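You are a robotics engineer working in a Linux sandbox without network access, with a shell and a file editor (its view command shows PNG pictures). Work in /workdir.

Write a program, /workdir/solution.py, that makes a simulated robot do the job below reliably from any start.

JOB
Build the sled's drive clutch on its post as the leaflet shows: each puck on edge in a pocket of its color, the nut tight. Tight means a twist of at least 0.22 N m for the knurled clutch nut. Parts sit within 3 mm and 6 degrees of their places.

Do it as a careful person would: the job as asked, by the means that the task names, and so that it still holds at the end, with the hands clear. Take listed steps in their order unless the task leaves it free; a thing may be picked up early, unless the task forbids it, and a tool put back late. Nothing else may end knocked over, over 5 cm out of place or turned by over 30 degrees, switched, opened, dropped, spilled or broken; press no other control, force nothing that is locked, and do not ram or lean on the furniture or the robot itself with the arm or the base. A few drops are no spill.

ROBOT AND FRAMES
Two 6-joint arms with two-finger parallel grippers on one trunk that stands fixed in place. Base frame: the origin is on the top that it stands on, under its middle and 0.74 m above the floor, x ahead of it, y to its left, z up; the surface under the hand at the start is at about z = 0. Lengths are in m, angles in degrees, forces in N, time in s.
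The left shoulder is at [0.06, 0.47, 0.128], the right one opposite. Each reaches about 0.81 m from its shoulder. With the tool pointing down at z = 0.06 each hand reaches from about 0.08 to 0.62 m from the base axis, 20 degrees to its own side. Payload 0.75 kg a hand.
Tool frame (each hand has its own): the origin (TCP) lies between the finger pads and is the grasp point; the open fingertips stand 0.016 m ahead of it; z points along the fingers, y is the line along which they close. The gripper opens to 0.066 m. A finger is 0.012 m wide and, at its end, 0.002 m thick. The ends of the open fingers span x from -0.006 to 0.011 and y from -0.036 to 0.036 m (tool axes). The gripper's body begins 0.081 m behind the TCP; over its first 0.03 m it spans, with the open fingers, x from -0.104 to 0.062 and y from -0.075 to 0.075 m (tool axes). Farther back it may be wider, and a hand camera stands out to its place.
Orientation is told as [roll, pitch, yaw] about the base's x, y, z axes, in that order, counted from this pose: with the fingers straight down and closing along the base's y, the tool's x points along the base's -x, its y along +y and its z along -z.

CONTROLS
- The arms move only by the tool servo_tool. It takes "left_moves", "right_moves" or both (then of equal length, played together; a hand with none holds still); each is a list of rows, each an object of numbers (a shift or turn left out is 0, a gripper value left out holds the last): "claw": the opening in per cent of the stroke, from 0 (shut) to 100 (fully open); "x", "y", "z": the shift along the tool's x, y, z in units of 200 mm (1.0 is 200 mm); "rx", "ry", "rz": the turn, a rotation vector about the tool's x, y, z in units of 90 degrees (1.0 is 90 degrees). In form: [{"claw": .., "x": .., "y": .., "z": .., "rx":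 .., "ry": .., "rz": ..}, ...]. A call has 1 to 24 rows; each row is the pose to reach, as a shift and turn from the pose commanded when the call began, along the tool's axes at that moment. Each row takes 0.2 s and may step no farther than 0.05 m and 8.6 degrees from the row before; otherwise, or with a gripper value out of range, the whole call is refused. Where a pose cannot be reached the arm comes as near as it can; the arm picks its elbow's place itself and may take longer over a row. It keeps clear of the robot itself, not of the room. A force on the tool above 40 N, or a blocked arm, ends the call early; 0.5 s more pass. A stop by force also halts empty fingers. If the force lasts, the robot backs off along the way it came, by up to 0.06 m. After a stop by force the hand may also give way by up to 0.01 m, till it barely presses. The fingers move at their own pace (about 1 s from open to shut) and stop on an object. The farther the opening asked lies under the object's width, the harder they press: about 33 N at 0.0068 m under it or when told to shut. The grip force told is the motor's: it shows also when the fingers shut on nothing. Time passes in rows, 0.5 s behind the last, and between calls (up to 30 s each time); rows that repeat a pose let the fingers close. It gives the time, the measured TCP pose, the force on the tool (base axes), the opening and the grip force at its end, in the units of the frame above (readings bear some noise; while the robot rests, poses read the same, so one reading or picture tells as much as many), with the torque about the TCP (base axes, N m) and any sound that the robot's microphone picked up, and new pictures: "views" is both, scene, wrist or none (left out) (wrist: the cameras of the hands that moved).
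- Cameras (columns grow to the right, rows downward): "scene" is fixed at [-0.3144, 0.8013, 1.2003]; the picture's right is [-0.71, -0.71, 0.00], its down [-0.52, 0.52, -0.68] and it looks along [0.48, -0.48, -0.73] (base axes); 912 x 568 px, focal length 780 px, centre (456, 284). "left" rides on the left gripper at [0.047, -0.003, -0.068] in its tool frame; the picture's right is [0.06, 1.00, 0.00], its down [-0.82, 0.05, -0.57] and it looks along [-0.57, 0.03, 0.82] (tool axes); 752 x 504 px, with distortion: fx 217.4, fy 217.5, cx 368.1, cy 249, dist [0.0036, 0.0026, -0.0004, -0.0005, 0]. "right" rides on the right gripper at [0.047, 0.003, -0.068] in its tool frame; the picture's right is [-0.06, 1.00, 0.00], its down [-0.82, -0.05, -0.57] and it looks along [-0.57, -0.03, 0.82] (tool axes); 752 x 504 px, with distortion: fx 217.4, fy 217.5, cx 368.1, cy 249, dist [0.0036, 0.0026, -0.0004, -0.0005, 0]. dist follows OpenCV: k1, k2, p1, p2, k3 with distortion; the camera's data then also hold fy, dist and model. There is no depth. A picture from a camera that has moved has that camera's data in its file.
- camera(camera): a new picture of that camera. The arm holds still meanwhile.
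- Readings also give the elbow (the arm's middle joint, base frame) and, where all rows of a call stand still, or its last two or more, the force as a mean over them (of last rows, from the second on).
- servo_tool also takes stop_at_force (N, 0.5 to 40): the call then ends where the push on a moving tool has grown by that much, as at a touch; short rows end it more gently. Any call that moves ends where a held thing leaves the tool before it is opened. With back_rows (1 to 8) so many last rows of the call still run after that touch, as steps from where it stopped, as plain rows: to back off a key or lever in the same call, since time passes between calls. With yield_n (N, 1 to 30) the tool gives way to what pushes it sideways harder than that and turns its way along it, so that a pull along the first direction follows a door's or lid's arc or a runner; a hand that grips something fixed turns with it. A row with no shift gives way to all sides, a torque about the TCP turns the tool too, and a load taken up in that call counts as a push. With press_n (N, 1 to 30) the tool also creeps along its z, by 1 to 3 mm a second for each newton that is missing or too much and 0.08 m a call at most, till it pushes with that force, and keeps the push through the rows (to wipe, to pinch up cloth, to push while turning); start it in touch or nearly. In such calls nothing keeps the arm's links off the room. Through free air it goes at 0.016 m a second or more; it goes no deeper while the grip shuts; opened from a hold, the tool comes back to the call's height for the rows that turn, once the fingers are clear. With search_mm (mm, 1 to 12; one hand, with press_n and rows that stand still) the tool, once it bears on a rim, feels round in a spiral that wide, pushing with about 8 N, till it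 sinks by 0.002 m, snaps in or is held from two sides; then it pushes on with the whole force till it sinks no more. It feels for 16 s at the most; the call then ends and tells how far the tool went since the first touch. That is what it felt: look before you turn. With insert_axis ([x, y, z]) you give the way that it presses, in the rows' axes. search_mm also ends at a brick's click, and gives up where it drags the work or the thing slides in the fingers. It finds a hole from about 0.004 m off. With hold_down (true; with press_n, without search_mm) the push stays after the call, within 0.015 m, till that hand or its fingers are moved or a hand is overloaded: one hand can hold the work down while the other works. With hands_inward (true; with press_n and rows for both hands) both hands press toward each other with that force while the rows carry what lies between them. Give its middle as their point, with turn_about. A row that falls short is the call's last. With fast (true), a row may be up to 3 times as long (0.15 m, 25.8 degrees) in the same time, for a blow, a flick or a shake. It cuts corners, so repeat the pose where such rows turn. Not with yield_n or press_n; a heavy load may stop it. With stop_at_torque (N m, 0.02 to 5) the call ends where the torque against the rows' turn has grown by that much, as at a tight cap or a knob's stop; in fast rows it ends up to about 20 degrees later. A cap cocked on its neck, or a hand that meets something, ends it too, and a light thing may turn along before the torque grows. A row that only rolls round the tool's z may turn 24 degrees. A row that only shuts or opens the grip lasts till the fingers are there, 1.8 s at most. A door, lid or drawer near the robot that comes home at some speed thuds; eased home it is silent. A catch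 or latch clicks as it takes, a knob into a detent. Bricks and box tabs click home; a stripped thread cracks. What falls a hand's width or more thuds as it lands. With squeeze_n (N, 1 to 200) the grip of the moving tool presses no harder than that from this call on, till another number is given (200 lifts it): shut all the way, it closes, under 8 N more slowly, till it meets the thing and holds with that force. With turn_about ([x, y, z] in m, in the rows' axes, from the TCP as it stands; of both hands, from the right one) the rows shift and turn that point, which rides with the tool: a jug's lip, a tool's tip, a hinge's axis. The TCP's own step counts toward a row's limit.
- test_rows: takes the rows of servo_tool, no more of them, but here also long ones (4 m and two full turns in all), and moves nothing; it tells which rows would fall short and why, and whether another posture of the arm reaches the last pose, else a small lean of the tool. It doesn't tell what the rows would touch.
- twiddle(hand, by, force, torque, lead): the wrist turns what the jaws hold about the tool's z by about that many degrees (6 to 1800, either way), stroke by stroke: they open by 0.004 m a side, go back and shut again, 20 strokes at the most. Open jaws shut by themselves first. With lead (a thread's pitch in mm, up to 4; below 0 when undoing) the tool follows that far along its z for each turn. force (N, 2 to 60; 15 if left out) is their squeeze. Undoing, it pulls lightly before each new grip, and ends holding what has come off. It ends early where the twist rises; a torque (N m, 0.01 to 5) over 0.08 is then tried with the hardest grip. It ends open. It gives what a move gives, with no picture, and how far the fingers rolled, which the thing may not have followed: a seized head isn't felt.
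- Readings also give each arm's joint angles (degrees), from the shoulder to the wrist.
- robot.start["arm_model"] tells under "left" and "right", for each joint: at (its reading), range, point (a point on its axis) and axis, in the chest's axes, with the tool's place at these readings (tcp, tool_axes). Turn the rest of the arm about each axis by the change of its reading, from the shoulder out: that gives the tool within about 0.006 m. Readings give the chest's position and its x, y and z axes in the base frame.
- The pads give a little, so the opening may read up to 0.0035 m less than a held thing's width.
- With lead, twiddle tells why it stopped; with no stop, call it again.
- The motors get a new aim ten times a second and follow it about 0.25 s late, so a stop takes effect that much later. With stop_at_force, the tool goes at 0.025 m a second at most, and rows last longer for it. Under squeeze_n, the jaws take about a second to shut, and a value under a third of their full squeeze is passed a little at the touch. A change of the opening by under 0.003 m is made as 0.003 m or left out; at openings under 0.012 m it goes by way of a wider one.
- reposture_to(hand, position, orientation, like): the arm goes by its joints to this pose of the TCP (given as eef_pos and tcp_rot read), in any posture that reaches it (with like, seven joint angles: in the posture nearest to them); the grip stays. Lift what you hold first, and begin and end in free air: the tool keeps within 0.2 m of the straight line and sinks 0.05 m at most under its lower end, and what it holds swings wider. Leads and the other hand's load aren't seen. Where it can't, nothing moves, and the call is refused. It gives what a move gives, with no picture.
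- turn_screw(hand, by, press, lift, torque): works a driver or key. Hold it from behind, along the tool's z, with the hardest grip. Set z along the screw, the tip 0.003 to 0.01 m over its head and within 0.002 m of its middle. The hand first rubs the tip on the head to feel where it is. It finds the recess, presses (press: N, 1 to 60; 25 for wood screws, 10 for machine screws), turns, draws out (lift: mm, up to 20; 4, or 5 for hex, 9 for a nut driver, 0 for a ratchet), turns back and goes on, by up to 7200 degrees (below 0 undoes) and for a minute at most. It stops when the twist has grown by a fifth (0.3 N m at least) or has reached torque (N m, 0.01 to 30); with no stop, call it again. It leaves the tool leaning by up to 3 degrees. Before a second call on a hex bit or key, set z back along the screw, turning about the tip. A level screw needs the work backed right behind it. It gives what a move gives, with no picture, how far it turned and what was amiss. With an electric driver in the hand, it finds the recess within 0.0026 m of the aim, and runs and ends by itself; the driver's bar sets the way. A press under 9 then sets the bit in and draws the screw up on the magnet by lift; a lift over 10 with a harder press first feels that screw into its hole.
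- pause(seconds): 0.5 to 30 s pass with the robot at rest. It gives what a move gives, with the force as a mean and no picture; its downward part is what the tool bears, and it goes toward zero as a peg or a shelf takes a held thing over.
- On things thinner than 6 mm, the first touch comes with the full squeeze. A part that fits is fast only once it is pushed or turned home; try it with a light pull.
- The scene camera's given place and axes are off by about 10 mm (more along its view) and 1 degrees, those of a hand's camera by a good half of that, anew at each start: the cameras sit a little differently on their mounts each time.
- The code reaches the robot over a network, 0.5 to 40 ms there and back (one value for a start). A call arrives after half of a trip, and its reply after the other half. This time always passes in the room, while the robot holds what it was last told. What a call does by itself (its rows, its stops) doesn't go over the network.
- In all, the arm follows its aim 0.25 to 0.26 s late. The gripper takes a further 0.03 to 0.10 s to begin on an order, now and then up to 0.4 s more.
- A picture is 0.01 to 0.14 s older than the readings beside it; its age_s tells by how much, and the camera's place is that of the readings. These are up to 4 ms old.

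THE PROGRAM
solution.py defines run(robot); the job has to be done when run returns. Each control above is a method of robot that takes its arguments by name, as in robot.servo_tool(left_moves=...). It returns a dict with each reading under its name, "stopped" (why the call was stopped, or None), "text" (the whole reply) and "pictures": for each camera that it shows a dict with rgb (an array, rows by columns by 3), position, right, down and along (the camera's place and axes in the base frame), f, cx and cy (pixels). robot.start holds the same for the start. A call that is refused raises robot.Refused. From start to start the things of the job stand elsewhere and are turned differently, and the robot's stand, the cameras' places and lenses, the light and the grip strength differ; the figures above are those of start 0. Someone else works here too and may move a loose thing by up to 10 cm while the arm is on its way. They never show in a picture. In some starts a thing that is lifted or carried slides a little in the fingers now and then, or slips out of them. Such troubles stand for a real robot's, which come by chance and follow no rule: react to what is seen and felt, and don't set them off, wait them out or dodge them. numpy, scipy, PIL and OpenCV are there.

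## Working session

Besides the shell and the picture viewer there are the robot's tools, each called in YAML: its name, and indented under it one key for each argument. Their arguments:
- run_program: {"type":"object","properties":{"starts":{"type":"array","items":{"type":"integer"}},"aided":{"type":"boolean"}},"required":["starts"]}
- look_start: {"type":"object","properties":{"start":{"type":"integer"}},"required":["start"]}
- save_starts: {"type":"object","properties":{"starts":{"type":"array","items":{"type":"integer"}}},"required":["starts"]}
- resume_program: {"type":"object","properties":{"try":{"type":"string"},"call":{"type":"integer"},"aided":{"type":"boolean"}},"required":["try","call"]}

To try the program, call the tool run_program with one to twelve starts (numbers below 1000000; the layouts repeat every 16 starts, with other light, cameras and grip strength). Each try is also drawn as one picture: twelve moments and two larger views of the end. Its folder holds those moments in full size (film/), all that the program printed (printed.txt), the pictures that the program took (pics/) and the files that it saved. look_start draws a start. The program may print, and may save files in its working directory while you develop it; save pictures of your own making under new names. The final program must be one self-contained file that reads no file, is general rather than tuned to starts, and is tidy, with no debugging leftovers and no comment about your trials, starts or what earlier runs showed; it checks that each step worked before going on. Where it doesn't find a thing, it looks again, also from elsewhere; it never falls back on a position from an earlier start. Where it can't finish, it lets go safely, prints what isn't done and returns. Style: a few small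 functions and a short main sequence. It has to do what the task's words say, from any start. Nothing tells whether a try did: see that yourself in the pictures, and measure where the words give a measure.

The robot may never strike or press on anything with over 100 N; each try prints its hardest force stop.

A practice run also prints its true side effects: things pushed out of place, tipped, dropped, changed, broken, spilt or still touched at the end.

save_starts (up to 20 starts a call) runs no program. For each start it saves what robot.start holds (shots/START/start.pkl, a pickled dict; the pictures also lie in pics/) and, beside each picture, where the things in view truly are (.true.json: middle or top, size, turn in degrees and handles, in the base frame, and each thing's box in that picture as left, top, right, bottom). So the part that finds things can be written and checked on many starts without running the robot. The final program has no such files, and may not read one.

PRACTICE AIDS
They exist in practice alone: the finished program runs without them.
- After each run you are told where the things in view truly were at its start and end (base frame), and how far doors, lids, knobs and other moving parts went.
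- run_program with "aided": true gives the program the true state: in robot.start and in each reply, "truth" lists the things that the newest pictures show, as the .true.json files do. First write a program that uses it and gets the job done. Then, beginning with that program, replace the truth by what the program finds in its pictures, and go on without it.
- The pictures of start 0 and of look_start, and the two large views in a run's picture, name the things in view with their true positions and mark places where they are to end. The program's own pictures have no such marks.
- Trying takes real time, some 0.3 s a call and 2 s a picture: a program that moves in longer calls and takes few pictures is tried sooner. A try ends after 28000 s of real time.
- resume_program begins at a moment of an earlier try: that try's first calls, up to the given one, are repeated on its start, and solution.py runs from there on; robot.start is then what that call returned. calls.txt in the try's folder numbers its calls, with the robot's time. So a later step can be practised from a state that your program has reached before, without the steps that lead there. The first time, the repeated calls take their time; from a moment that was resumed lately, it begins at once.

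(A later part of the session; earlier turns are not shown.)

```bash
cd /workdir; cat dev/src/40_bench.py dev/src/50_handle.py
```

```text
# ---------------------------------------------------------------- the bench

CARRY_HEIGHT = 0.2
STOCK = {POST: 1, BUSHING: 1, WHITE_WASHER: 1, SHEAVE: 1, SEAT: 2, SPRING: 1, RED_PUCK: 3, BLUE_PUCK: 3, COLLAR: 1,
         COVER: 1, STEEL_WASHER: 1, NUT: 1}
SURVEY = {"left": [(0.20, 0.50, 0), (0.40, 0.50, 15), (0.38, 0.20, 15), (0.28, 0.18, 0), (0.15, 0.18, 0)],  # x, y, lean
          "right": [(0.38, -0.36, 25), (0.38, -0.15, 15), (0.28, -0.13, 0), (0.15, -0.18, 0), (0.27, -0.36, 0)]}
ROBOT_PARTS = [(0, 0, 0.055, 0.05), (0, 0, 0.03, 1), (0.06, 0.47, 0.11, 0.03), (0.06, -0.47, 0.11, 0.03)]


def block(xs, ys, depths):
    """Points that fill a box in the hand's frame (mm); depths count back from the fingertips."""
    ticks = [np.linspace(low, high, 1 + int(np.ceil((high - low) / 16))) for low, high in (xs, ys, depths)]
    return np.stack(np.meshgrid(*ticks), -1).reshape(-1, 3) * (MM, MM, -MM)


GRIPPER = np.vstack([block((-28, 22), (-85, 85), (97, 127)), block((-107, -28), (-22, 22), (111, 151)),
                     block((22, 62), (-22, 22), (72, 130)), block((-28, 22), (-22, 22), (143, 216))])
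FINGER_BODY = np.vstack([block((-5 - 0.42 * depth, 5 + 0.27 * depth), (0, 2 + 0.5 * depth), (depth, depth))
                         for depth in range(0, 81, 16)])


def posts(cells, radius, top):
    return np.c_[cells[:, :2], np.tile((radius, top), (len(cells), 1))]


def clearance(points, obstacles, most=0.05):
    """How far these points keep from obstacles, which are upright cylinders: x, y, radius and top."""
    extent = most + obstacles[:, 2] + norm(np.ptp(points[:, :2], axis=0))
    near = obstacles[norm(obstacles[:, :2] - points[0, :2], axis=1) < extent]
    beside = np.hypot(points[:, :1] - near[:, 0], points[:, 1:2] - near[:, 1]) - near[:, 2]
    return np.maximum(beside, points[:, 2:] - near[:, 3]).min(initial=most)


def room_for(arm, hand, opening, obstacles):
    """The clearance of the gripper, the arm and the fingers in this pose; the fingers may pass closer."""
    fingers = np.vstack([finger_points(FINGER_BODY, opening, side) for side in (-1, 1)])
    return min(clearance(carry(hand, GRIPPER), obstacles), clearance(carry(hand, fingers), obstacles) + 0.012,
               clearance(arm.forearm(hand), obstacles + (0, 0, 0.03, 0.03)))


class Bench:
    """The two arms and what is known of the things around them."""

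    def __init__(self, robot):
        self.left, self.right = Arm(robot, "left"), Arm(robot, "right")
        self.busy = self.left                  # the arm that last set out
        self.things = []                       # the post and the parts that are still loose
        self.mounted = []                      # the parts on the post, placed in its frame
        self.lost_at = None                    # where a part may last have gone astray
        self.missed = []                       # things that a close look didn't find
        self.fixtures = np.array(ROBOT_PARTS)
        self.wood = np.zeros((0, 4))
        self.rail = np.pi / 2                  # the direction of the rail under the thin rings
        self.front = 0.42                      # up to this x, no leaflet is in a raised hand's way

    @property
    def post(self):
        return next(thing for thing in self.things if thing.part is POST)

    @property
    def stack(self):
        """The post and all that is on it, as (part, pose) pairs."""
        return [(POST, self.post.place)] + [(thing.part, self.post.place @ thing.place) for thing in self.mounted]

    def lacks(self, part):
        return sum(thing.part is part for thing in self.things + self.mounted) < STOCK[part]

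    def obstacles(self, without=None, finished=False):
        """All that is in a hand's way now, or will be when the clutch is finished."""
        axis = self.post.spot[:2]
        rows = [(*axis, POST.radius, 0.036), (*axis, 12.5 * MM, POST.height)]
        rows += [(*axis, 0.075, 0.12), (*axis, 0.026, 0.137)] * finished
        for thing in [Thing(*pair) for pair in self.stack[1:]] + self.things:
            if thing.part is SHEAVE and thing is not without:
                bottom, top = thing.heights
                rows += [(*thing.spot[:2], 0.075, bottom + POCKET[1, 2]), (*thing.spot[:2], 0.019, top),
                         posts(thing.spot + circle(0.072, 0, TURNS), 5 * MM, top)]
            elif thing.part is not POST and thing is not without:
                rows.append((*thing.spot[:2], thing.part.radius, thing.heights[1]))
        return np.vstack([self.fixtures] + rows)

    # ------------------------------------------------------------ getting about

    def travel(self, arm, goal, claw=None):
        """Up, back from the leaflets and the camera's pole, across, and down; the other arm makes way."""
        self.park(self.left if arm is self.right else self.right)
        self.busy = arm
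        arm.move(*self.way(arm, goal), goal, claw=claw)

    def way(self, arm, goal):
        def lifted(hand, drawn_in=False):
            x, body = hand[0, 3], carry(hand, GRIPPER)[:, 0]
            shift = max(0, 0.19 - x, 0.08 - body.min()) - max(0, x - self.front, body.max() - self.front - 0.12)
            return arm.within_reach(pose((shift * drawn_in, 0, max(0.0, CARRY_HEIGHT - hand[2, 3]))) @ hand)
        start = arm.hand
        if norm((inv(start) @ goal)[:3, 3]) < 0.05 and norm(turn_of(inv(start) @ goal)) < 5 * DEG:
            return []
        return [lifted(start), lifted(start, True), lifted(goal, True), lifted(goal)]

    def park(self, arm):
        rest = hand_pose((0.25, 0.9 * arm.shoulder[1], 0.28), 0)
        if norm(rest[:3, 3] - arm.hand[:3, 3]) > 0.03:
            arm.move(*self.way(arm, rest), rest, claw=FULL_OPENING)

    # ------------------------------------------------------------ looking about

    def survey(self):
        """Looks over the table with both hands, corrects their readings, and maps what stands there."""
        shots = {self.left: [], self.right: []}
        for arm in (self.right, self.left):
            for x, y, lean in SURVEY[arm.side]:
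                self.park(self.left if arm is self.right else self.right)
                arm.move(hand_pose((x, y, 0.22), 0, lean * DEG))
                shots[arm].append((arm.picture(), arm.joints))
        self.take_stock(shots)
        self.find_missing()
        self.find_rail()

    def find_rail(self):
        rings = np.array([thing.spot[:2] for thing in self.things if thing.part in THIN_RINGS])
        cells = self.wood[norm(self.wood[:, None, :2] - rings, axis=2).min(1) < 0.04, :2]
        points = np.vstack([rings, cells])
        self.rail = np.arctan2(*np.linalg.svd(points - points.mean(0))[2][0, ::-1])

    def take_stock(self, shots):
        for arm, taken in shots.items():
            arm.find_mount([picture for picture, _ in taken])
            self.level(arm, taken, 24 * MM)
        self.map_fixtures(shots)
        found = self.level(self.left, shots[self.left], 9 * MM)
        known = {thing.part: thing.spot for thing in self.vote(found)}
        self.things = self.vote(found + self.level(self.right, shots[self.right], 9 * MM, known))
        self.map_fixtures(shots)

    def level(self, arm, shots, rise, known=()):
        """Calibrates an arm by what its pictures show, and gives all that they show."""
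        arm.sightings, found = [], []
        for shot in shots:
            view = arm.view_of(*shot)
            for thing in self.on_the_table(view, find_parts(view, RINGS + PUCKS * (rise < 0.01), rise)):
                found.append((view, thing))
                if thing.match > 0.5 and thing.part in RINGS:
                    arm.note(view, thing, RAIL_TOP * (thing.part in THIN_RINGS), STOCK[thing.part] == 1 and thing.part)
        arm.calibrate(known)
        return [Thing(thing.part, arm.hand_at(view.joints) @ inv(view.hand) @ thing.place, thing.match)
                for view, thing in found]

    def on_the_table(self, view, things):
        """Leaves out a leaflet's drawings, the idler's hub and the parts on the post."""
        covers = self.stack if self.mounted else []
        return [thing for thing in things if clearance(thing.spot[None] + UP * 0.02, self.fixtures) > 0.015
                and not np.any(hidden(view, thing.spot[None], covers))]

    def miss(self, thing, how):
        self.things.remove(thing)
        self.missed.append(thing)
        raise Mishap(f"the {thing.part.name} {how}")

    def add_missing(self, things):
        for thing in sorted(things, key=lambda thing: -thing.match):
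            misses = sum(other.part is thing.part and thing.overlaps(other) for other in self.missed)
            taken = any(thing.overlaps(other) for other in self.things if other.part is not POST)
            if thing.match > 0.42 and self.lacks(thing.part) and misses < 3 and not taken:
                self.things.append(thing)
                LOG("found", thing)

    def look_at(self, spot):
        """Looks down on a spot from the nearer hand and adds what was missing."""
        arm = self.left if spot[1] > 0 else self.right
        lean = np.clip(1.3 * (spot[0] - 0.2), 0, 28 * DEG)
        hand = arm.within_reach(hand_pose(spot + (-0.25 * np.tan(lean), 0, CARRY_HEIGHT), 0, lean))
        if arm.reaches(hand, -DEG) and room_for(arm, hand, FULL_OPENING, self.fixtures) > 0.02:
            self.travel(arm, hand, FULL_OPENING)
            view = arm.look()
            self.add_missing(self.on_the_table(view, find_parts(view, RINGS + PUCKS, 9 * MM)))
            for part in filter(self.lacks, STOCK if self.lost_at is not None else ()):
                known = self.obstacles() if part in THIN_RINGS else np.vstack([self.obstacles(), self.wood])
                self.add_missing(find_fallen(view, part, known))

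    def look_on_post(self):
        """Looks from three sides for a part that hangs on the post or lies on top of the clutch."""
        arm, parts, foot = self.left, [thing.part for thing in self.mounted], self.post.spot
        floors = (0.12,) if COVER in parts else (0.079, 0.091, 0.108) if SHEAVE in parts else (0.028,)
        around = foot + circle(0.047, np.array(floors)[:, None], TURNS[::4]).reshape(-1, 3)
        along = foot + UP * np.arange(floors[0], POST.height, 0.008)[:, None]
        for turn, part in product((0, 120 * DEG, -120 * DEG), STOCK):
            if self.lacks(part):
                self.travel(arm, hand_pose(foot + UP * CARRY_HEIGHT, arm.bearing(foot) + turn), FULL_OPENING)
                view = arm.look()
                found = identify(view, part, along, 8 * MM, self.stack), identify(view, part, around, 0.022, self.stack)
                LOG("caught", view, found[0]); LOG("caught", view, found[1])
                self.add_missing([thing for thing in found if merit(view, thing, self.stack) > 0.4])

    def find_missing(self):
        """Looks where a part went astray, or at the table's far side, then ever farther off till none is missing."""
        near = np.array([self.front + 0.1, -0.2, 0]) if self.lost_at is None else self.lost_at
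        spots = [np.array([x, y, 0]) for x in (0.13, 0.3, 0.47, 0.64) for y in (-0.5, -0.3, -0.1, 0.1, 0.3, 0.55)]
        looks = [(norm(spot - near), partial(self.look_at, spot)) for spot in [near] + spots]
        if self.lost_at is not None:
            looks.append((norm(self.post.spot - near), self.look_on_post))
        for _, look in sorted(looks, key=lambda pair: pair[0]):
            if any(map(self.lacks, STOCK)):
                look()
        for part in filter(self.lacks, STOCK):
            raise Trouble(f"the {part.name} can't be found")

    def map_fixtures(self, shots):
        feet, teal, wood = map_table([arm.view_of(*shot) for arm, taken in shots.items() for shot in taken])
        leaflets = [posts(feet + (back, 0, 0), 8 * MM, min(0.3, 3 * back)) for back in np.arange(0.008, 0.21, 0.016)]
        self.fixtures = np.vstack([ROBOT_PARTS, posts(teal, 0.012, 0.045), *leaflets])
        for thing in self.things:
            wood = wood[(norm(wood - thing.spot, axis=1) > thing.part.radius + 0.025) | (thing.part.colour != WARM)]
        self.wood = posts(wood, 8 * MM, RAIL_TOP)
        self.front = feet[:, 0].min(initial=0.6) - 0.03

    @staticmethod
    def vote(found):
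        """Merges sightings into things; each spot goes to the part that most pictures vouch for."""
        merged, kept = [], []
        for thing in found:
            same = [other for other in found if other.part is thing.part and other.overlaps(thing)]
            if thing.match == max(other.match for other in same):
                merged.append(Thing(thing.part, thing.place, sum(other.match - 0.25 for other in same)))
        for thing in without_rivals(merged):
            if sum(other.part is thing.part for other in kept) < STOCK[thing.part]:
                kept.append(thing)
        return kept


# ---------------------------------------------------------------- picking up and putting down

HOVER = 0.03          # of the fingertips over a part, for the last look
ENOUGH_ROOM = 8 * MM
ANY_LEAN = (0, 10, 20, 30)
STEEP_LEANS = np.arange(-45, 71) * DEG     # for setting right what lies askew


def jaws_for(thing):
    return min(FULL_OPENING, thing.width + 0.02)


def corner(hand):
    """How far the lower corners of the fingertips lie under their middle."""
    return abs(hand[2, 0]) * 5 * MM


def on_rail(thing):
    return thing.part in THIN_RINGS and not thing.askew and thing.middle[2] > 0.6 * RAIL_TOP


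def grip_pose(thing, yaw, lean):
    """A thing that lies askew is taken across its waist; a thin ring on the table with the fingertips on the table."""
    bottom, top = thing.heights
    hand = hand_pose(thing.spot + UP * (top - thing.part.depth), yaw, lean)
    if thing.askew:
        hand = hand_pose(carry(thing.place, UP * thing.part.waist), yaw, lean) @ pose(UP * 6 * MM)
        return raised(hand, max(0.0, bottom + corner(hand) + MM - hand[2, 3]))
    if thing.part in THIN_RINGS:
        return raised(hand, corner(hand) / 2 if on_rail(thing) else bottom + corner(hand) - hand[2, 3])
    return hand


def over(thing, hand, height):
    """The hand's pose, raised till the fingertips are this high over the thing."""
    return raised(hand, max(thing.part.depth, thing.heights[1] - hand[2, 3]) + height)


def grip_yaw(thing, wanted):
    """The nearest yaw that suits: any for what lies flat, a puck on edge by its faces, all else across its axis."""
    x, y = thing.place[:2, 2]
    if np.hypot(x, y) < np.sin(8 * DEG):
        return wanted
    yaw = np.arctan2(y, x) + np.pi / 2 * (not thing.askew)
    return yaw + np.pi * np.round((wanted - yaw) / np.pi)


def righting(held):
    """The hand's lean at which a held part is tipped the least, and how awkward it is to set it down so."""
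    x, _, z = held.place[:3, 2]
    cost = 60 * held.part.tilt(-x * np.sin(STEEP_LEANS) - z * np.cos(STEEP_LEANS)) + 20 * STEEP_LEANS ** 2
    return STEEP_LEANS[np.argmin(cost)], cost.min()


def best_grip(bench, arm, thing, leans, finished=False):
    """The room at the best grip of a thing (below 0 if there is none), and the hand's yaw and lean for it."""
    options, bearing = [(-1.0, -1.0, -1.0, 0.0, 0.0)], arm.bearing(thing.spot)
    obstacles = bench.obstacles(thing, finished)
    if clearance(thing.spot[None], bench.wood) > 0:
        obstacles = np.vstack([obstacles, bench.wood])
    for yaw in {grip_yaw(thing, bearing + turn * DEG) for turn in range(-150, 151, 10)}:
        if on_rail(thing) and thing.part.radius * abs(np.cos(yaw - bench.rail)) < 18 * MM:
            continue        # the fingertips would meet the rail's ridges
        for lean in np.array(range(-40, 41, 10) if thing.askew else leans) * DEG:
            hand = grip_pose(thing, yaw, lean)
            if arm.reaches(hand, 8 * DEG) and arm.reaches(over(thing, hand, HOVER)):
                room = room_for(arm, hand, jaws_for(thing), obstacles)
                strain = 12 * abs(lean) + 2 * abs(yaw - bearing) + 30 * max(0, 40 * DEG - arm.joints_for(hand)[2])
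                strain += thing.askew and righting(Thing(thing.part, inv(hand) @ thing.place))[1]
                options.append((min(room, ENOUGH_ROOM), min(room, 0.02) - strain * MM, room, yaw, lean))
    return max(options)[2:]


def look_closely(bench, arm, thing):
    """Measures anew where a thing is and how it lies."""
    view, part = arm.look(), thing.part
    seen = measure(view, part, thing.place, 0.02, 0.012, bench.stack)
    if seen.match < 0.6 or seen.askew:
        other = identify(view, part, [thing.spot, thing.spot + UP * thing.heights[0]], 0.02, bench.stack)
        seen = other if merit(view, other, bench.stack) > merit(view, seen, bench.stack) + 0.05 else seen
    LOG("seen", view, seen)
    if merit(view, seen, bench.stack) < 0.45 and not is_plausible(view, seen):
        bench.miss(thing, "isn't where it was")
    thing.place = seen.place


def pick_up(bench, arm, thing, leans):
    """Takes a thing after a close look at it, unless that look calls for another plan; tells whether it did."""
    room, yaw, lean = best_grip(bench, arm, thing, leans)
    if room < 0:
        raise Mishap(f"no room to take the {thing.part.name}")
    bench.travel(arm, over(thing, grip_pose(thing, yaw, lean), HOVER), jaws_for(thing))
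    expected = copy(thing)
    look_closely(bench, arm, thing)
    if norm(thing.spot - expected.spot) > 0.015 or thing.askew != expected.askew or abs(grip_yaw(thing, yaw) - yaw) > 0.2:
        return False
    grip = grip_pose(thing, grip_yaw(thing, yaw), lean)
    arm.move(over(thing, grip, 0), step=8 * MM)
    arm.settle(over(thing, grip, 0), 1.2 * MM)
    if thing.part in THIN_RINGS and not thing.askew and not on_rail(thing):
        arm.touch_down(grip, 4 * MM)
    else:
        arm.move(grip, step=4 * MM, touching=True)
    if not closes_on(arm, thing):
        bench.miss(thing, "isn't between the fingers")
    arm.held, arm.grip = Thing(thing.part, inv(arm.hand) @ thing.place), arm.opening
    arm.held.place[1, 3] -= arm.held.middle[1]
    LOG("gripped", arm, arm.held)
    bench.things.remove(thing)
    arm.move(raised(grip, HOVER), step=8 * MM)
    return True


def closes_on(arm, thing):
    arm.set_jaws(0)
    return abs(arm.opening - thing.width + 1.2 * MM) < 3.5 * MM


def check_hold(arm, view):
    """Measures anew how the part sits in the fingers: it may have slid, or swung about the line between them."""
    held, part, fits = arm.held, arm.held.part, []
    view, frame = view.showing(part), view.hand @ pose(held.middle)
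    shifts = grid((8 * MM, 0.7 * MM), (0, 1), (15 * MM, MM)) @ view.hand[:3, :3].T
    for swing in sorted(range(-90, 91, 15), key=abs):
        guess = frame @ about(1, swing * DEG) @ inv(frame) @ view.hand @ held.place
        place, match = fit(view, part.outline, guess, frame, [4 * MM, 0.7 * MM, 4 * MM, DEG, 5 * DEG, DEG],
                           best_shift(view, part.outline, guess, shifts, toll=25)[0])
        fits.append(Thing(part, place, match))
        fits[-1].match -= (swing != 0) * (0.06 + 0.1 * is_side_on(view, fits[-1]))
        if fits[0].match > 0.5 or abs(held.place[1, 2]) > 0.5:
            break
    seen = max(fits, key=lambda thing: thing.match)
    LOG("held", view, held, seen.place, seen.match)
    if seen.match < 0.28 or not arm.holds:
        raise Mishap(f"the {part.name} doesn't show in the fingers")
    held.place = inv(view.hand) @ seen.place


def let_go(arm, margin, height):
    """Opens the fingers by a margin and lifts them to a height."""
    if arm.held and arm.held.part.wide:
        arm.bias = np.zeros(6)         # the load is off the arm
    arm.follow([arm.joints], touching=True)
    arm.set_jaws(arm.opening + margin)
    arm.held = None
    arm.move(arm.within_reach(raised(arm.hand, max(0.0, height - arm.hand[2, 3]))), step=8 * MM)


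def set_down_pose(held, spot, yaw, lean):
    """The hand's pose at which the held part, or else the hand, first meets the table at this spot."""
    hand = hand_pose(spot, yaw, lean)
    bottom = Thing(held.part, hand @ held.place).heights[0]
    return raised(hand, -min(bottom, -corner(hand), carry(hand, GRIPPER)[:, 2].min() - 5 * MM))


def free_spot(bench, arm):
    """A hand pose that sets the held part right on clear table, where the left hand can take it at any later time."""
    held, obstacles = arm.held, np.vstack([bench.obstacles(finished=True), bench.wood])
    leans = (0, 20 * DEG) if abs(held.place[1, 2]) > 0.5 else righting(held)[:1]
    spots = grid((0.18, 0.015), (0.42, 0.015), (0, 1)) + (0.27, 0.26, 0)
    effort = np.max([abs(norm(spots - each.shoulder * (1, 1, 0), axis=1) - 0.37) for each in (arm, bench.left)], 0)
    for spot in spots[np.argsort(effort + 0.1 * norm(spots - bench.post.spot, axis=1) * (arm is bench.left))]:
        if clearance(spot[None] - UP, obstacles, 1) < held.part.radius + 0.03:
            continue
        for turn, lean in product(sorted(range(-150, 151, 30), key=abs), leans):
            hand = set_down_pose(held, spot, arm.bearing(spot) + turn * DEG, lean)
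            thing = Thing(held.part, hand @ held.place)
            if (arm.reaches(hand, 15 * DEG) and arm.reaches(raised(hand, 0.1))
                    and room_for(arm, hand, arm.opening + 0.02, obstacles) > 2 * ENOUGH_ROOM
                    and best_grip(bench, bench.left, thing, leans_for(held.part)[:3], True)[0] > 2 * ENOUGH_ROOM):
                return hand
    raise Trouble(f"no free spot for the {held.part.name}")


def set_aside(bench, arm):
    hand = free_spot(bench, arm)
    bench.travel(arm, raised(hand, 0.025))
    arm.touch_down(hand, 7 * MM)
    LOG("aside", arm, arm.held, hand)
    thing = Thing(arm.held.part, arm.hand @ arm.held.place)
    thing.place = raised(thing.place, -thing.heights[0])
    let_go(arm, 0.014, thing.heights[1] + HOVER)
    bench.things.append(thing)


def bring_near(bench, thing):
    """Sets a thing right within the left hand's reach, with whichever hand has more room at it."""
    arm = max((bench.left, bench.right), key=lambda arm: min(0.012, best_grip(bench, arm, thing, ANY_LEAN)[0]))
    if pick_up(bench, arm, thing, ANY_LEAN):
        set_aside(bench, arm)


def leans_for(part):
    return (0,) if part in (NUT, SHEAVE) + THIN_RINGS else ANY_LEAN if part in PUCKS else (0, 10, 20)


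def fetch(bench, part):
    """Gets a part of this kind into the left hand, the way it goes into the clutch."""
    bench.find_missing()
    for _ in range(9):
        thing = max((thing for thing in bench.things if thing.part is part), key=lambda thing: thing.spot[1])
        if thing.askew or best_grip(bench, bench.left, thing, leans_for(part))[0] < ENOUGH_ROOM:
            bring_near(bench, thing)
        elif pick_up(bench, bench.left, thing, leans_for(part)):
            return
    raise Mishap(f"the {part.name} can't be brought into the left hand")


def clear_around_post(bench):
    """Moves away the parts that the growing clutch would wall in."""
    bench.find_missing()
    for thing in 3 * [thing for thing in bench.things if thing.part not in (POST, BUSHING, WHITE_WASHER, SHEAVE)]:
        if thing in bench.things and all(best_grip(bench, arm, thing, ANY_LEAN, True)[0] < ENOUGH_ROOM
                                         for arm in (bench.left, bench.right)):
            bring_near(bench, thing)
```

```bash
cd /workdir; cat dev/src/60_build.py; cat dev/wrap.py; cat dev/resume.py; cat dev/off.py; cat dev/ev.py
```

```text
# ---------------------------------------------------------------- building

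class Step:
    """A part's way into the clutch: its place there, the rim that it must pass and how low the fingertips may go."""

    def __init__(self, part, seat, rim, lowest=0, pocket=None):
        self.part, self.seat, self.rim, self.lowest = part, seat * MM, rim * MM, lowest * MM
        self.place = pose(UP * self.seat)
        if part in PUCKS:
            self.place = about(2, 60 * DEG * pocket) @ pose((PUCK_ORBIT, 0, self.seat)) @ about(0, np.pi / 2)


STEPS = [Step(BUSHING, 36, 132, 63), Step(WHITE_WASHER, 58, 132, 121), Step(SHEAVE, 62, 132),
         Step(SEAT, 80, 113, 102), Step(SPRING, 84, 113, 96), Step(SEAT, 108, 113),
         *[Step(PUCKS[pocket % 2], 94, 105, pocket=pocket) for pocket in range(6)],
         Step(COLLAR, 112.5, 132), Step(COVER, 116, 132), Step(STEEL_WASHER, 132, 153, 133), Step(NUT, 149, 153)]
SHEAVE_SEAT, NUT_SEAT, PITCH = STEPS[2].seat, 136 * MM, 2 * MM
OVER_POST = 0.172
WRIST_END = 160 * DEG
TIGHT, TIGHT_ENOUGH = 0.36, 0.28      # N m as read at the wrist, whose own friction takes up to 0.05 of it


def find_pockets(bench, view, covers):
    """Turns the post's frame so that the sheave's red pockets lie on its x axis and at 120 and 240 degrees."""
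    degrees = np.arange(360)
    ring = carry(bench.post.place, circle(0.0635, SHEAVE_SEAT + POCKET[1, 2], degrees * DEG))
    kind = view.colours(ring)[0]
    seen = (kind >= 0) & ~hidden(view, ring, covers)
    pattern = 1.0 * ((degrees + 11) % 120 < 23) - ((degrees + 71) % 120 < 23)
    turns = np.arange(-60, 60)
    misfit = [np.sum(abs(np.roll(pattern, turn) - (kind == RED) + (kind == BLUE))[seen]) for turn in turns]
    bench.post.place = bench.post.place @ about(2, np.median(turns[misfit < np.min(misfit) + 3]) * DEG)


def sight_stack(bench, view, height, doubt):
    """Measures where the post's axis is at this height, and how the sheave's pockets are turned."""
    parts, held = [thing.part for thing in bench.mounted], bench.left.held
    pieces = [(POST.outline, np.eye(4))]
    pieces += [(thing.part.outline, thing.place) for thing in bench.mounted if thing.part not in (SEAT, SPRING) + PUCKS]
    if SHEAVE in parts:
        pieces += [(lambda eye: box_outline(POCKET, eye), pose(UP * SHEAVE_SEAT, UP * 60 * DEG * k)) for k in range(6)]
    covers = bench.stack + ([(held.part, view.hand @ held.place)] if held else [])
    if SHEAVE in parts and COVER not in parts and doubt > 2 * MM:
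        find_pockets(bench, view, covers)
    guess, outline = bench.post.place, joined(pieces)
    step = max(0.7 * MM, doubt / 12)
    shift = best_shift(view, outline, guess, grid((doubt, step), (doubt, step), (doubt / 2, 3 * step)), covers)[0]
    place, match = fit(view, outline, guess, raised(guess, height), [doubt] * 3 + [doubt * 2] * 2 + [3 * DEG], shift, covers)
    LOG("stack", view, place, match, height)
    if match < 0.3:
        raise Mishap("the post doesn't show clearly")
    bench.post.place = pose(carry(place, UP * height) - UP * height) @ about(2, np.arctan2(place[1, 0], place[0, 0]))
    return Thing(POST, place)


def study_post(bench):
    """Looks at the post from all sides, to correct the left arm's readings where they matter most."""
    arm = bench.left
    for turn, lean, back in ((0, 20, 0.01), (-130, 0, 0.02), (-60, 15, 0.01), (60, 15, 0.01), (130, 0, 0.02), (0, 0, 0)):
        yaw = arm.bearing(bench.post.spot) + turn * DEG
        hand = hand_pose(bench.post.spot + circle(-back, OVER_POST, yaw), yaw, lean * DEG)
        if arm.reaches(hand):
            bench.travel(arm, hand, FULL_OPENING)
            view = arm.look()
            arm.note(view, sight_stack(bench, view, 0.12, 0.02), 0, POST)
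            arm.calibrate()
            bench.post.place = pose(carry(arm.hand @ inv(view.hand), bench.post.place[:3, 3] + UP * 0.12) - UP * 0.12)


def yaw_for(bench, step):
    """The hand's yaw for a step: with a puck it faces the post, or away from it where the wrist can't."""
    spot = carry(bench.post.place, step.place[:3, 3])
    if step.part not in PUCKS:
        return bench.left.bearing(spot)
    inward = np.arctan2(*(bench.post.spot - spot)[1::-1])
    return inward + np.pi * (np.cos(inward - bench.left.bearing(spot)) < np.cos(WRIST_END - 5 * DEG))


def holding_at(bench, step, yaw, height, beyond=0.0):
    """The hand's pose that holds the part over its place at this height, or a little beyond it."""
    held = bench.left.held
    position = carry(bench.post.place, step.place[:3, 3] + UP * (height - step.seat)) + circle(beyond, 0, yaw)
    if held.part in PUCKS:
        return hand_pose(position, yaw) @ pose(-held.place[:3, 3])
    heading = -held.place[0, :3]
    return pose(position) @ about(2, yaw - np.arctan2(heading[1], heading[0])) @ inv(held.place)


def bring_to_rim(bench, step, at):
    """Lines the held part up over the rim, by a look from above and another from close by."""
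    arm, is_ring = bench.left, step.part not in PUCKS
    for height, beyond, doubt in ((OVER_POST, 0.03 * is_ring, 6 * MM), (step.rim + 6 * MM, 0, 1.5 * MM)):
        if height == OVER_POST:
            bench.travel(arm, at(height + 8 * MM, beyond))
        arm.move(at(OVER_POST, beyond), at(height, beyond), step=6 * MM)
        view = arm.look()
        if is_ring or height == OVER_POST:
            check_hold(arm, view)
        if is_ring and not -10 * DEG < righting(arm.held)[0] < 28 * DEG:
            raise Mishap(f"the {step.part.name} has swung in the fingers")
        if not step.part.wide:
            sight_stack(bench, view, step.rim, doubt)
        LOG("sighted", bench, view, arm.held, step)
    arm.settle(at(step.rim + 5 * MM), 0.5 * MM)
    LOG("settled", bench, arm, arm.held, step)


def thread(bench, step, at):
    """Lowers the held ring over the rim and down the post. A thin one would bind in the fingers, so it slides down."""
    arm = bench.left
    bring_to_rim(bench, step, at)
    before, lowest = arm.held.place, max(step.seat - 3 * MM, step.lowest - at(0)[2, 3] + bench.post.place[2, 3])
    entered = at(max(lowest, step.rim - 11 * MM))
    arm.dip_to(entered)
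    view = arm.look()
    LOG("through", bench, view, arm.held, step)
    check_hold(arm, view)
    if angle_between(arm.held.place[:3, 2], before[:3, 2]) > 9 * DEG or arm.hand[2, 3] > entered[2, 3] + 8 * MM:
        raise Mishap(f"the {step.part.name} has caught on the post")
    arm.held.place = before
    if lowest < step.rim - 14 * MM:
        arm.move(at(lowest), step=4 * MM, touching=True)
    LOG("low", bench, arm, arm.held, step)
    if arm.hand[2, 3] > at(max(lowest, step.seat) + 8 * MM)[2, 3]:
        raise Mishap(f"the {step.part.name} doesn't go down")
    let_go(arm, 0.013, OVER_POST + 0.01)


def sink_puck(bench, step, at):
    """Lowers the held puck into its pocket and lets go of it; if it meets the pocket's wall, it is lined up again."""
    arm = bench.left
    for _ in range(4):
        bring_to_rim(bench, step, at)
        arm.dip_to(at(step.seat - MM))
        LOG("low", bench, arm, arm.held, step)
        if arm.hand[2, 3] < at(step.seat + 5 * MM)[2, 3]:
            return let_go(arm, 9 * MM, OVER_POST)
        arm.move(at(OVER_POST), step=8 * MM)
    raise Mishap(f"the {step.part.name} doesn't go into its pocket")


def shows_last_part(bench, view):
    """Whether a view shows the part that was mounted last in its place."""
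    with suppress(Mishap):
        sight_stack(bench, view, 0.12, 5 * MM)
    *covers, (part, seat) = bench.stack
    spread = [2 * MM, 2 * MM, (0.5 if part in PUCKS else 2) * MM] + [3 * DEG] * 3
    seen = Thing(part, *fit(view, part.outline, seat, pose(seat[:3, 3]), spread, covers=covers))
    LOG("seated", view, seen, seat, seen.place, seen.match)
    shows = seen.match > (0.4 if colour_share(view, seen, covers) > 0.4 else 0.55)
    if part is WHITE_WASHER:        # it is faint against the post, but hides the bushing
        shows = seen.match > 0.25 and colour_share(view, Thing(*covers[-1]), covers[:1]) < 0.15
    return shows and norm((seen.place - seat)[:3, 3]) < 3.5 * MM and angle_between(seen.place[:3, 2], seat[:3, 2]) < 9 * DEG


def is_seated(bench, step, sunk=0.0):
    """Looks whether a part lies in its place, from up to three sides, and if so counts it as mounted."""
    arm, rank = bench.left, STEPS.index(step)
    bench.mounted[rank:] = [Thing(step.part, raised(step.place, -sunk))]
    for turn in (0, 40, -40):
        hand = hand_pose(Thing(*bench.stack[-1]).spot + UP * OVER_POST, yaw_for(bench, step) + turn * DEG)
        if arm.reaches(hand):
            bench.travel(arm, hand, FULL_OPENING)
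            if shows_last_part(bench, arm.look()):
                return True
    del bench.mounted[rank:]
    return False


def mount(bench, step):
    """Puts a part in its place. One that went astray over the post may be there already."""
    del bench.mounted[STEPS.index(step):]
    if bench.lacks(step.part) and norm(bench.lost_at - bench.post.spot) < 0.1 and is_seated(bench, step):
        return
    fetch(bench, step.part)
    (sink_puck if step.part in PUCKS else thread)(bench, step, partial(holding_at, bench, step, yaw_for(bench, step)))
    if not is_seated(bench, step):
        raise Mishap(f"the {step.part.name} isn't in its place")


def grip_nut(bench, nut):
    """Winds the open hand back over the nut and takes it anew, with the wrist's axis on the post's."""
    arm, height = bench.left, nut.place[2, 3] + 5 * MM
    yaw = arm.bearing(bench.post.spot) + WRIST_END
    hand = hand_pose(bench.post.place[:3, 3] + UP * height, yaw) @ pose((TIPS[0, 3], 0, 0))
    arm.move(raised(arm.hand, OVER_POST + 5 * MM - arm.hand[2, 3]), raised(hand, OVER_POST + 5 * MM - height), claw=0.058)
    arm.move(hand, step=5 * MM)
    arm.settle(hand, 0.8 * MM)
    if not closes_on(arm, nut):
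        raise Mishap("the nut isn't between the fingers")


def turn_nut(arm, nut):
    """One stroke, till the nut is tight, the fingers slip or the wrist is at its end; gives the twists read."""
    start, twists = (arm.hand @ inv(TIPS))[:2, 3], [0.0]
    while (arm.command[5] < WRIST_END - 5 * DEG and np.mean(twists[-2:]) < TIGHT
           and sum(twist > 0.22 for twist in twists) < 12 and norm((arm.hand @ inv(TIPS))[:2, 3] - start) < 8 * MM):
        stride = min((30 if max(twists[-4:]) < 0.13 else 5) * DEG, WRIST_END - arm.command[5])
        arm.roll_by(stride)
        twists.append(arm.reply["left_wrist_torque"][2])
        nut.place = pose(UP * max(NUT_SEAT, nut.place[2, 3] - PITCH * stride / (2 * np.pi)))
    LOG("stroke", arm, twists, start)
    return twists


def tighten(bench, step):
    """Screws the nut down. With a weak grip the fingers slip first; then the twist at which they slip must do."""
    arm, nut, slips = bench.left, bench.mounted[-1], []
    for _ in range(16):
        grip_nut(bench, nut)
        twists = turn_nut(arm, nut)
        slips.append(np.mean(twists[-6:]))
        let_go(arm, 0.02, OVER_POST)
        if np.mean(twists[-2:]) >= TIGHT or sum(slip > TIGHT_ENOUGH for slip in slips) == 2:
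            if is_seated(bench, step, step.seat - NUT_SEAT):
                return
            raise Trouble("the nut is tight before it is down")
    raise Trouble("the nut doesn't get tight")


# ---------------------------------------------------------------- the job

def free_hands(bench):
    """After a mishap: lifts the busy hand and sets down what it still holds."""
    arm = bench.busy
    bench.lost_at = arm.hand[:3, 3] * (1, 1, 0)
    bench.left.reset()
    bench.right.reset()
    if not arm.holds:
        arm.held = None
        arm.set_jaws(arm.opening + 0.013)
    arm.move(arm.within_reach(raised(arm.hand, max(0.0, CARRY_HEIGHT - arm.hand[2, 3]))), step=8 * MM)
    if arm.held:
        with suppress(Mishap):
            check_hold(arm, arm.look())
        set_aside(bench, arm)


def persist(bench, action, *details):
    """Does one step of the job; after a mishap it frees the hands and begins that step again."""
    for attempt in range(12):
        try:
            if attempt:
                free_hands(bench)
            return action(bench, *details)
        except (Mishap, bench.left.robot.Refused) as mishap:
            print(f"Mishap: {mishap}")
            LOG("MISHAP", mishap)
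    raise Trouble("a step went wrong again and again")


def withdraw(bench):
    bench.park(bench.left)
    bench.park(bench.right)


def run(robot):
    bench = Bench(robot)
    try:
        for action in (Bench.survey, study_post, clear_around_post):
            persist(bench, action)
        build(bench)
        print("The clutch is built and its nut is tight.")
    except Trouble as trouble:
        undone = [step.part.name for step in STEPS[len(bench.mounted):]] + ["tightening the nut"]
        print(f"Stopped, because {trouble}. Not done: {', '.join(undone)}.")
        with suppress(Trouble):
            persist(bench, free_hands)
    with suppress(Trouble):
        persist(bench, withdraw)


def build(bench):
    for step in STEPS[len(bench.mounted):]:
        LOG("checkpoint", bench, len(bench.mounted))
        persist(bench, mount, step)
    LOG("checkpoint", bench, len(bench.mounted))
    persist(bench, tighten, STEPS[-1])


# ---- development only
import pickle as _pickle, traceback as _tb, time as _time, io as _io, base64 as _b64, zlib as _z
np.set_printoptions(precision=1, suppress=True, linewidth=250)
_LINES = []
def _say(*a, loud=False):
    t = ' '.join(str(x) for x in a); _LINES.append(t)
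    if loud: print(t[:300])
class _Rec:
    def __init__(s, robot):
        s._r = robot; s.Refused = robot.Refused; s.start = robot.start; s.log = []; s.n = globals().get("BASE", 0); s.truth = robot.start.get('truth'); s.t = 0; s.pics = 0
    def __getattr__(s, name):
        f = getattr(s._r, name)
        def g(**kw):
            r = f(**kw); s.n += 1
            if r.get('truth'): s.truth = r['truth']
            s.t = r.get('time', s.t)
            for p in r.get('pictures', {}).values(): s.pics += 1; p['index'] = s.pics
            s.log.append((name, kw, {k: (v if k != 'pictures' else {c: {a: b for a, b in p.items() if a != 'rgb'} for c, p in v.items()}) for k, v in r.items()}))
            extra = [l for l in r['text'].split('\n') if not l.startswith(('time', 'left_', 'right_', 'chest', 'taken')) and 'joints allow a turn' not in l]
            extra = [l for l in extra if not l.startswith(('stop', 'the commanded'))]
            if extra or r['stopped']: _say('   !!', s.n, name, str(r['stopped'])[:110], [l[:260] for l in extra if not l.startswith(('stop', 'the commanded'))])
            return r
        return g
_views = []
_view_of = Arm.view_of
def _view_of2(self, picture, joints):
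    v = _view_of(self, picture, joints); v.index = picture.get('index')
    _views.append(dict(index=v.index, side=self.side, joints=joints, camera=v.camera, hand=v.hand, opening=v.opening, grey=v.grey, truth=REC.truth, n=REC.n))
    return v
Arm.view_of = _view_of2
def _parts(): return {p.name: p for p in globals().values() if isinstance(p, Part)}
def _dumps(x):
    class P(_pickle.Pickler):
        def persistent_id(s, o):
            if isinstance(o, Part): return o.name
            if isinstance(o, _Rec): return 'robot'
            if isinstance(o, type) and o.__name__ in ('Thing', 'Arm', 'Bench', 'Step'): return 'class ' + o.__name__
            if isinstance(o, dict) and 'text' in o and 'stopped' in o: return 'reply'
    b = _io.BytesIO(); P(b).dump(x); return b.getvalue()
def _loads(b):
    class U(_pickle.Unpickler):
        def persistent_load(s, k): return REC if k == 'robot' else REC.start if k == 'reply' else globals()[k[6:]] if k.startswith('class ') else _parts()[k]
    return U(_io.BytesIO(b)).load()
_CHECK = {}; _EVENTS = []
def _true(part, near):
    words = part.name.split(); T = [t for t in REC.truth or [] if all(w in t['name'] for w in words)]
    if not T: return None
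    return min(T, key=lambda t: norm(np.array(t['centre']) - near))
def _tt(part, near):
    t = _true(part, near)
    return '' if t is None else 'TRUE %s z%d tilt%d' % (np.round(np.array(t['centre'][:2]) * 1000).astype(int), round((t['centre'][2] if part in PUCKS else t['foot_top_z'][0]) * 1000), t['tilt'])
def _rel(bench, part, near):
    t = _true(part, near); ref = [_true(p, bench.post.spot) for p in [m.part for m in bench.mounted if m.part in (BUSHING, WHITE_WASHER, SHEAVE, COLLAR)]]
    ref = [r['centre'][:2] for r in ref if r]
    if t is None: return ''
    post = np.round(np.array(ref[0] if ref else t['centre'][:2]) / .05 - (0, .6)) * .05 + (0, .03)
    return 'TRUE %s z%d tilt%d' % ((np.array(t['centre'][:2]) - post) * 1000, round((t['centre'][2] if part in PUCKS else t['foot_top_z'][0]) * 1000), t['tilt'])
def _mid(bench, place, part): return (carry(place, UP * (0 if part in PUCKS else part.height / 2)) - bench.post.place[:3, 3]) * 1000
def LOG(tag, *a):
    o = None
    if tag == 'checkpoint':
        _CHECK[a[1]] = (REC.n, _dumps(a)); o = ('=====', a[1], 'call', REC.n, 't', round(REC.t))
    elif tag == 'seen':
        v, t = a; o = ('#%d' % v.index, t.part.name, t.place[:3, 3] * 1000, 'tilt %d' % (np.arccos(np.clip(t.place[2, 2], -1, 1)) / DEG), 'm%.2f' % t.match, _tt(t.part, t.spot)); _EVENTS.append((tag, v.index, t.part.name, t.place))
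    elif tag == 'gripped':
        arm, h = a; o = (arm.side, h.place[:3, 3] * 1000, 'open %.1f' % (arm.opening * 1000), 'tipz %.1f' % (arm.hand[2, 3] * 1000), 'lean %d' % round(angle_between(arm.hand[:3, 2], -UP) / DEG), 'F%d' % arm.reply[arm.side + '_grasp_force'])
    elif tag == 'held':
        v, h, pl, m = a; new = inv(v.hand) @ pl; o = ('#%d' % v.index, 'shift', (new - h.place)[:3, 3] * 1000, 'turn', turn_of(new @ inv(h.place)) / DEG, 'm%.2f' % m, 'open %.1f' % (v.opening * 1000)); _EVENTS.append((tag, v.index, h.part.name, pl))
    elif tag == 'aside':
        arm, h, hand = a; o = (arm.side, hand[:3, 3] * 1000, 'got', arm.hand[:3, 3] * 1000, np.array(arm.reply[arm.side + '_contact_force']))
    elif tag == 'stack':
        v, pl, m, z = a; o = ('#%d' % v.index, carry(pl, UP * z) * 1000 - (0, 0, z * 1000), 'tilt', pl[:2, 2] / DEG, 'yaw %.1f' % (np.arctan2(pl[1, 0], pl[0, 0]) / DEG), 'm%.2f' % m); _EVENTS.append((tag, v.index, 'post', pl))
    elif tag in ('sighted', 'through', 'settled', 'low'):
        b, v, h, st = a; pl = v.hand @ h.place; P = b.post.place @ st.place
        o = ((inv(P) @ pl)[[0, 2], 3] * 1000 if h.part in PUCKS else _mid(b, pl, h.part)[:2], 'z%.1f' % ((pl - b.post.place)[2, 3] * 1000), 'tilt', (inv(P) @ pl)[:2, 2] / DEG, _rel(b, h.part, pl[:3, 3]) if tag in ('sighted', 'through') else 'call %d' % REC.n)
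    elif tag == 'seated':
        v, st, seat, pl, m = a; o = ('#%d' % v.index, st.part.name, (pl - seat)[:3, 3] * 1000, 'a%.0f' % (angle_between(pl[:3, 2], seat[:3, 2]) / DEG), 'm%.2f' % m, _tt(st.part, pl[:3, 3])); _EVENTS.append((tag, v.index, st.part.name, pl))
    elif tag == 'caught':
        v, t = a; o = ('#%d' % v.index, t.middle * 1000, 'tilt %d' % (np.arccos(np.clip(t.place[2, 2], -1, 1)) / DEG), 'm%.2f' % t.match, 'merit %.2f' % merit(v, t)); _EVENTS.append((tag, v.index, t.part.name, t.place))
    elif tag == 'found':
        t, = a; o = ('#%d' % REC.pics, t.part.name, t.middle * 1000, 'tilt %d' % (np.arccos(np.clip(t.place[2, 2], -1, 1)) / DEG), 'm%.2f' % t.match, _tt(t.part, t.spot)); _EVENTS.append((tag, REC.pics, t.part.name, t.place))
    elif tag == 'stroke':
        arm, tw, st = a; ax = (arm.hand @ inv(TIPS)); o = (' '.join('%.2f' % t for t in tw[1:]), 'roll %d' % (arm.joints[5] / DEG), 'drift', (ax[:2, 3] - st) * 1000, 'tipz %.1f' % (arm.hand[2, 3] * 1000))
        if REC.start.get('truth'): arm.picture(); t = _true(NUT, ax[:3, 3]); o += (t and (t['yaw'], t['foot_top_z'][0], t['tilt']),)
    elif tag == 'MISHAP': o = (REC.n, str(a[0])[:200])
    else: o = a
    _say(' ', tag, *o)
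_run = run
_print = print
def run(robot):
    global REC
    REC = _Rec(robot); t0 = _time.process_time()
    try:
        if 'STATE' in globals(): resume(*_loads(_z.decompress(_b64.b64decode(STATE))))
        else: _run(REC)
    except Exception as e: _say(_tb.format_exc()); print(repr(e))
    print('cpu', round(_time.process_time() - t0), 'calls', REC.n, 'time', round(REC.t), 'checkpoint', list(_CHECK)[-1:])
    open('dev.txt', 'w').write('\n'.join(_LINES) + '\n')
    _pickle.dump(dict(log=REC.log, views=_views, check=_CHECK, events=_EVENTS, start={k: v for k, v in robot.start.items() if k != 'pictures'}), open('log.pkl', 'wb'))
"""resume.py RUNDIR CHECKPOINT [exp.py]: builds solution.py to go on from a checkpoint; prints the call number"""
import sys,pickle,zlib,base64,glob,py_compile
d=pickle.load(open(f'/workdir/runs/{sys.argv[1]}/log.pkl','rb'));key=int(sys.argv[2]) if sys.argv[2].isdigit() else sys.argv[2]
n,b=d['check'][key]
src=''.join(open(f).read() for f in sorted(glob.glob('/workdir/dev/src/*.py')))
src+='\nSTATE=%r\nBASE=%d\n'%(base64.b64encode(zlib.compress(b)).decode(),n)
src+=open(sys.argv[3]).read() if len(sys.argv)>3 else 'def resume(bench, name, *rest): build(bench)\n'
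open('/workdir/solution.py','w').write(src+open('/workdir/dev/wrap.py').read());py_compile.compile('/workdir/solution.py',doraise=True)
print('call',n,list(d['check']))
"""offline helpers: load the source and a run's views"""
import glob,pickle,os,sys
sys.path.insert(0,'/workdir/dev')
from mont import mont
for _f in sorted(glob.glob('/workdir/dev/src/*.py')): exec(compile(open(_f).read(),_f,'exec'))
LOG=lambda *a:None
np.set_printoptions(precision=2,suppress=True,linewidth=200)
class Run:
    def __init__(s,n):
        s.dir=glob.glob('/workdir/runs/%03d_*'%n)[0] if isinstance(n,int) else n
        d=pickle.load(open(s.dir+'/log.pkl','rb'));s.log=d['log'];s.views=d['views'];s.start=d['start'];s.d=d
        s.files=[f for f in sorted(glob.glob(s.dir+'/pics/*.png'),key=lambda f:int(os.path.basename(f).split('_')[0])) if not os.path.basename(f).startswith('000')]
        s.pics=[p for l in s.log for p in l[2].get('pictures',{}).values()]
        s.files=s.files[-len(s.pics):]
        s.greys={};s.by={v['index']:v for v in s.views}
    def pic(s,i): return dict(s.pics[i-1],rgb=cv2.imread(s.files[i-1])[...,::-1].copy())
    def grey(s,side):
        if side not in s.greys: s.greys[side]=np.median([s.pic(v['index'])['rgb'][:200] for v in [v for v in s.views if v['side']==side][:5]],(0,1,2))
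        return s.greys[side]
    def view(s,i):
        r=s.by[i];v=View(s.pic(i),r['camera'],r['hand'],r['opening'],r['grey'] if 'grey' in r else s.grey(r['side']));v.mask_fingers();v.joints=r['joints'];v.truth=r['truth'];v.side=r['side'];v.rgb=s.pic(i)['rgb'];v.index=i
        return v
def overlay(v,items,sc=3,pad=10,gamma=.7,box=None):
    """items: (outline, place[, covers])"""
    U=[v.project(carry(it[1],visible_edges(v,*it)[0])) for it in items]
    im=cv2.resize((255*(v.rgb/255)**gamma).astype(np.uint8),None,fx=sc,fy=sc,interpolation=cv2.INTER_CUBIC)
    for k,uv in enumerate(U):
        for p in (uv+.5)*sc-.5: cv2.circle(im,(int(round(p[0])),int(round(p[1]))),1,[(0,255,0),(255,0,255),(0,255,255)][k%3],-1)
    if box is None:
        u=np.vstack(U) if U and sum(map(len,U)) else np.array([[200,100],[550,300]]);box=[max(0,u[:,0].min()-pad),max(0,u[:,1].min()-pad),u[:,0].max()+pad,u[:,1].max()+pad]
    return im[int(box[1]*sc):int(box[3]*sc),int(box[0]*sc):int(box[2]*sc)]
class FakeRobot:
    def __init__(s,start): s.start=start
    def reposture_to(s,**k): return s.start
def fake_arm(side,s=0):
    return Arm(FakeRobot(pickle.load(open(f'/workdir/shots/{s}/start.pkl','rb'))),side)
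import io as _io
def load_bench(r,k):
    class U(pickle.Unpickler):
        def persistent_load(s,k): return None if k in('robot','reply') else globals()[k[6:]] if k.startswith('class ') else {p.name:p for p in RINGS+PUCKS}[k]
    return U(_io.BytesIO(r.d['check'][k][1])).load()[0]
"""ev.py RUNDIR idx... : overlays of the logged fits"""
from off import *
def show(r,idx,out='/workdir/v/ev.png',cols=3,sc=3,pad=25,tags=None):
    P={p.name:p for p in RINGS+PUCKS};ims=[]
    for i in idx:
        v=r.view(i);items=[(P[n].outline,pl) for tag,j,n,pl in r.d['events'] if j==i and (tags is None or tag in tags)]
        im=overlay(v,items,sc=sc,pad=pad).copy();cv2.putText(im,str(i),(5,20),0,.7,(255,255,0),2);ims.append(im)
    mont(ims,cols,out)
if __name__=='__main__':
    tags=os.environ.get('TAGS');show(Run('/workdir/runs/'+sys.argv[1]),[int(a) for a in sys.argv[2:]],tags=tags and tags.split(','),cols=int(os.environ.get('COLS',3)),pad=int(os.environ.get('PAD',25)),sc=int(os.environ.get('SC',3)))
```

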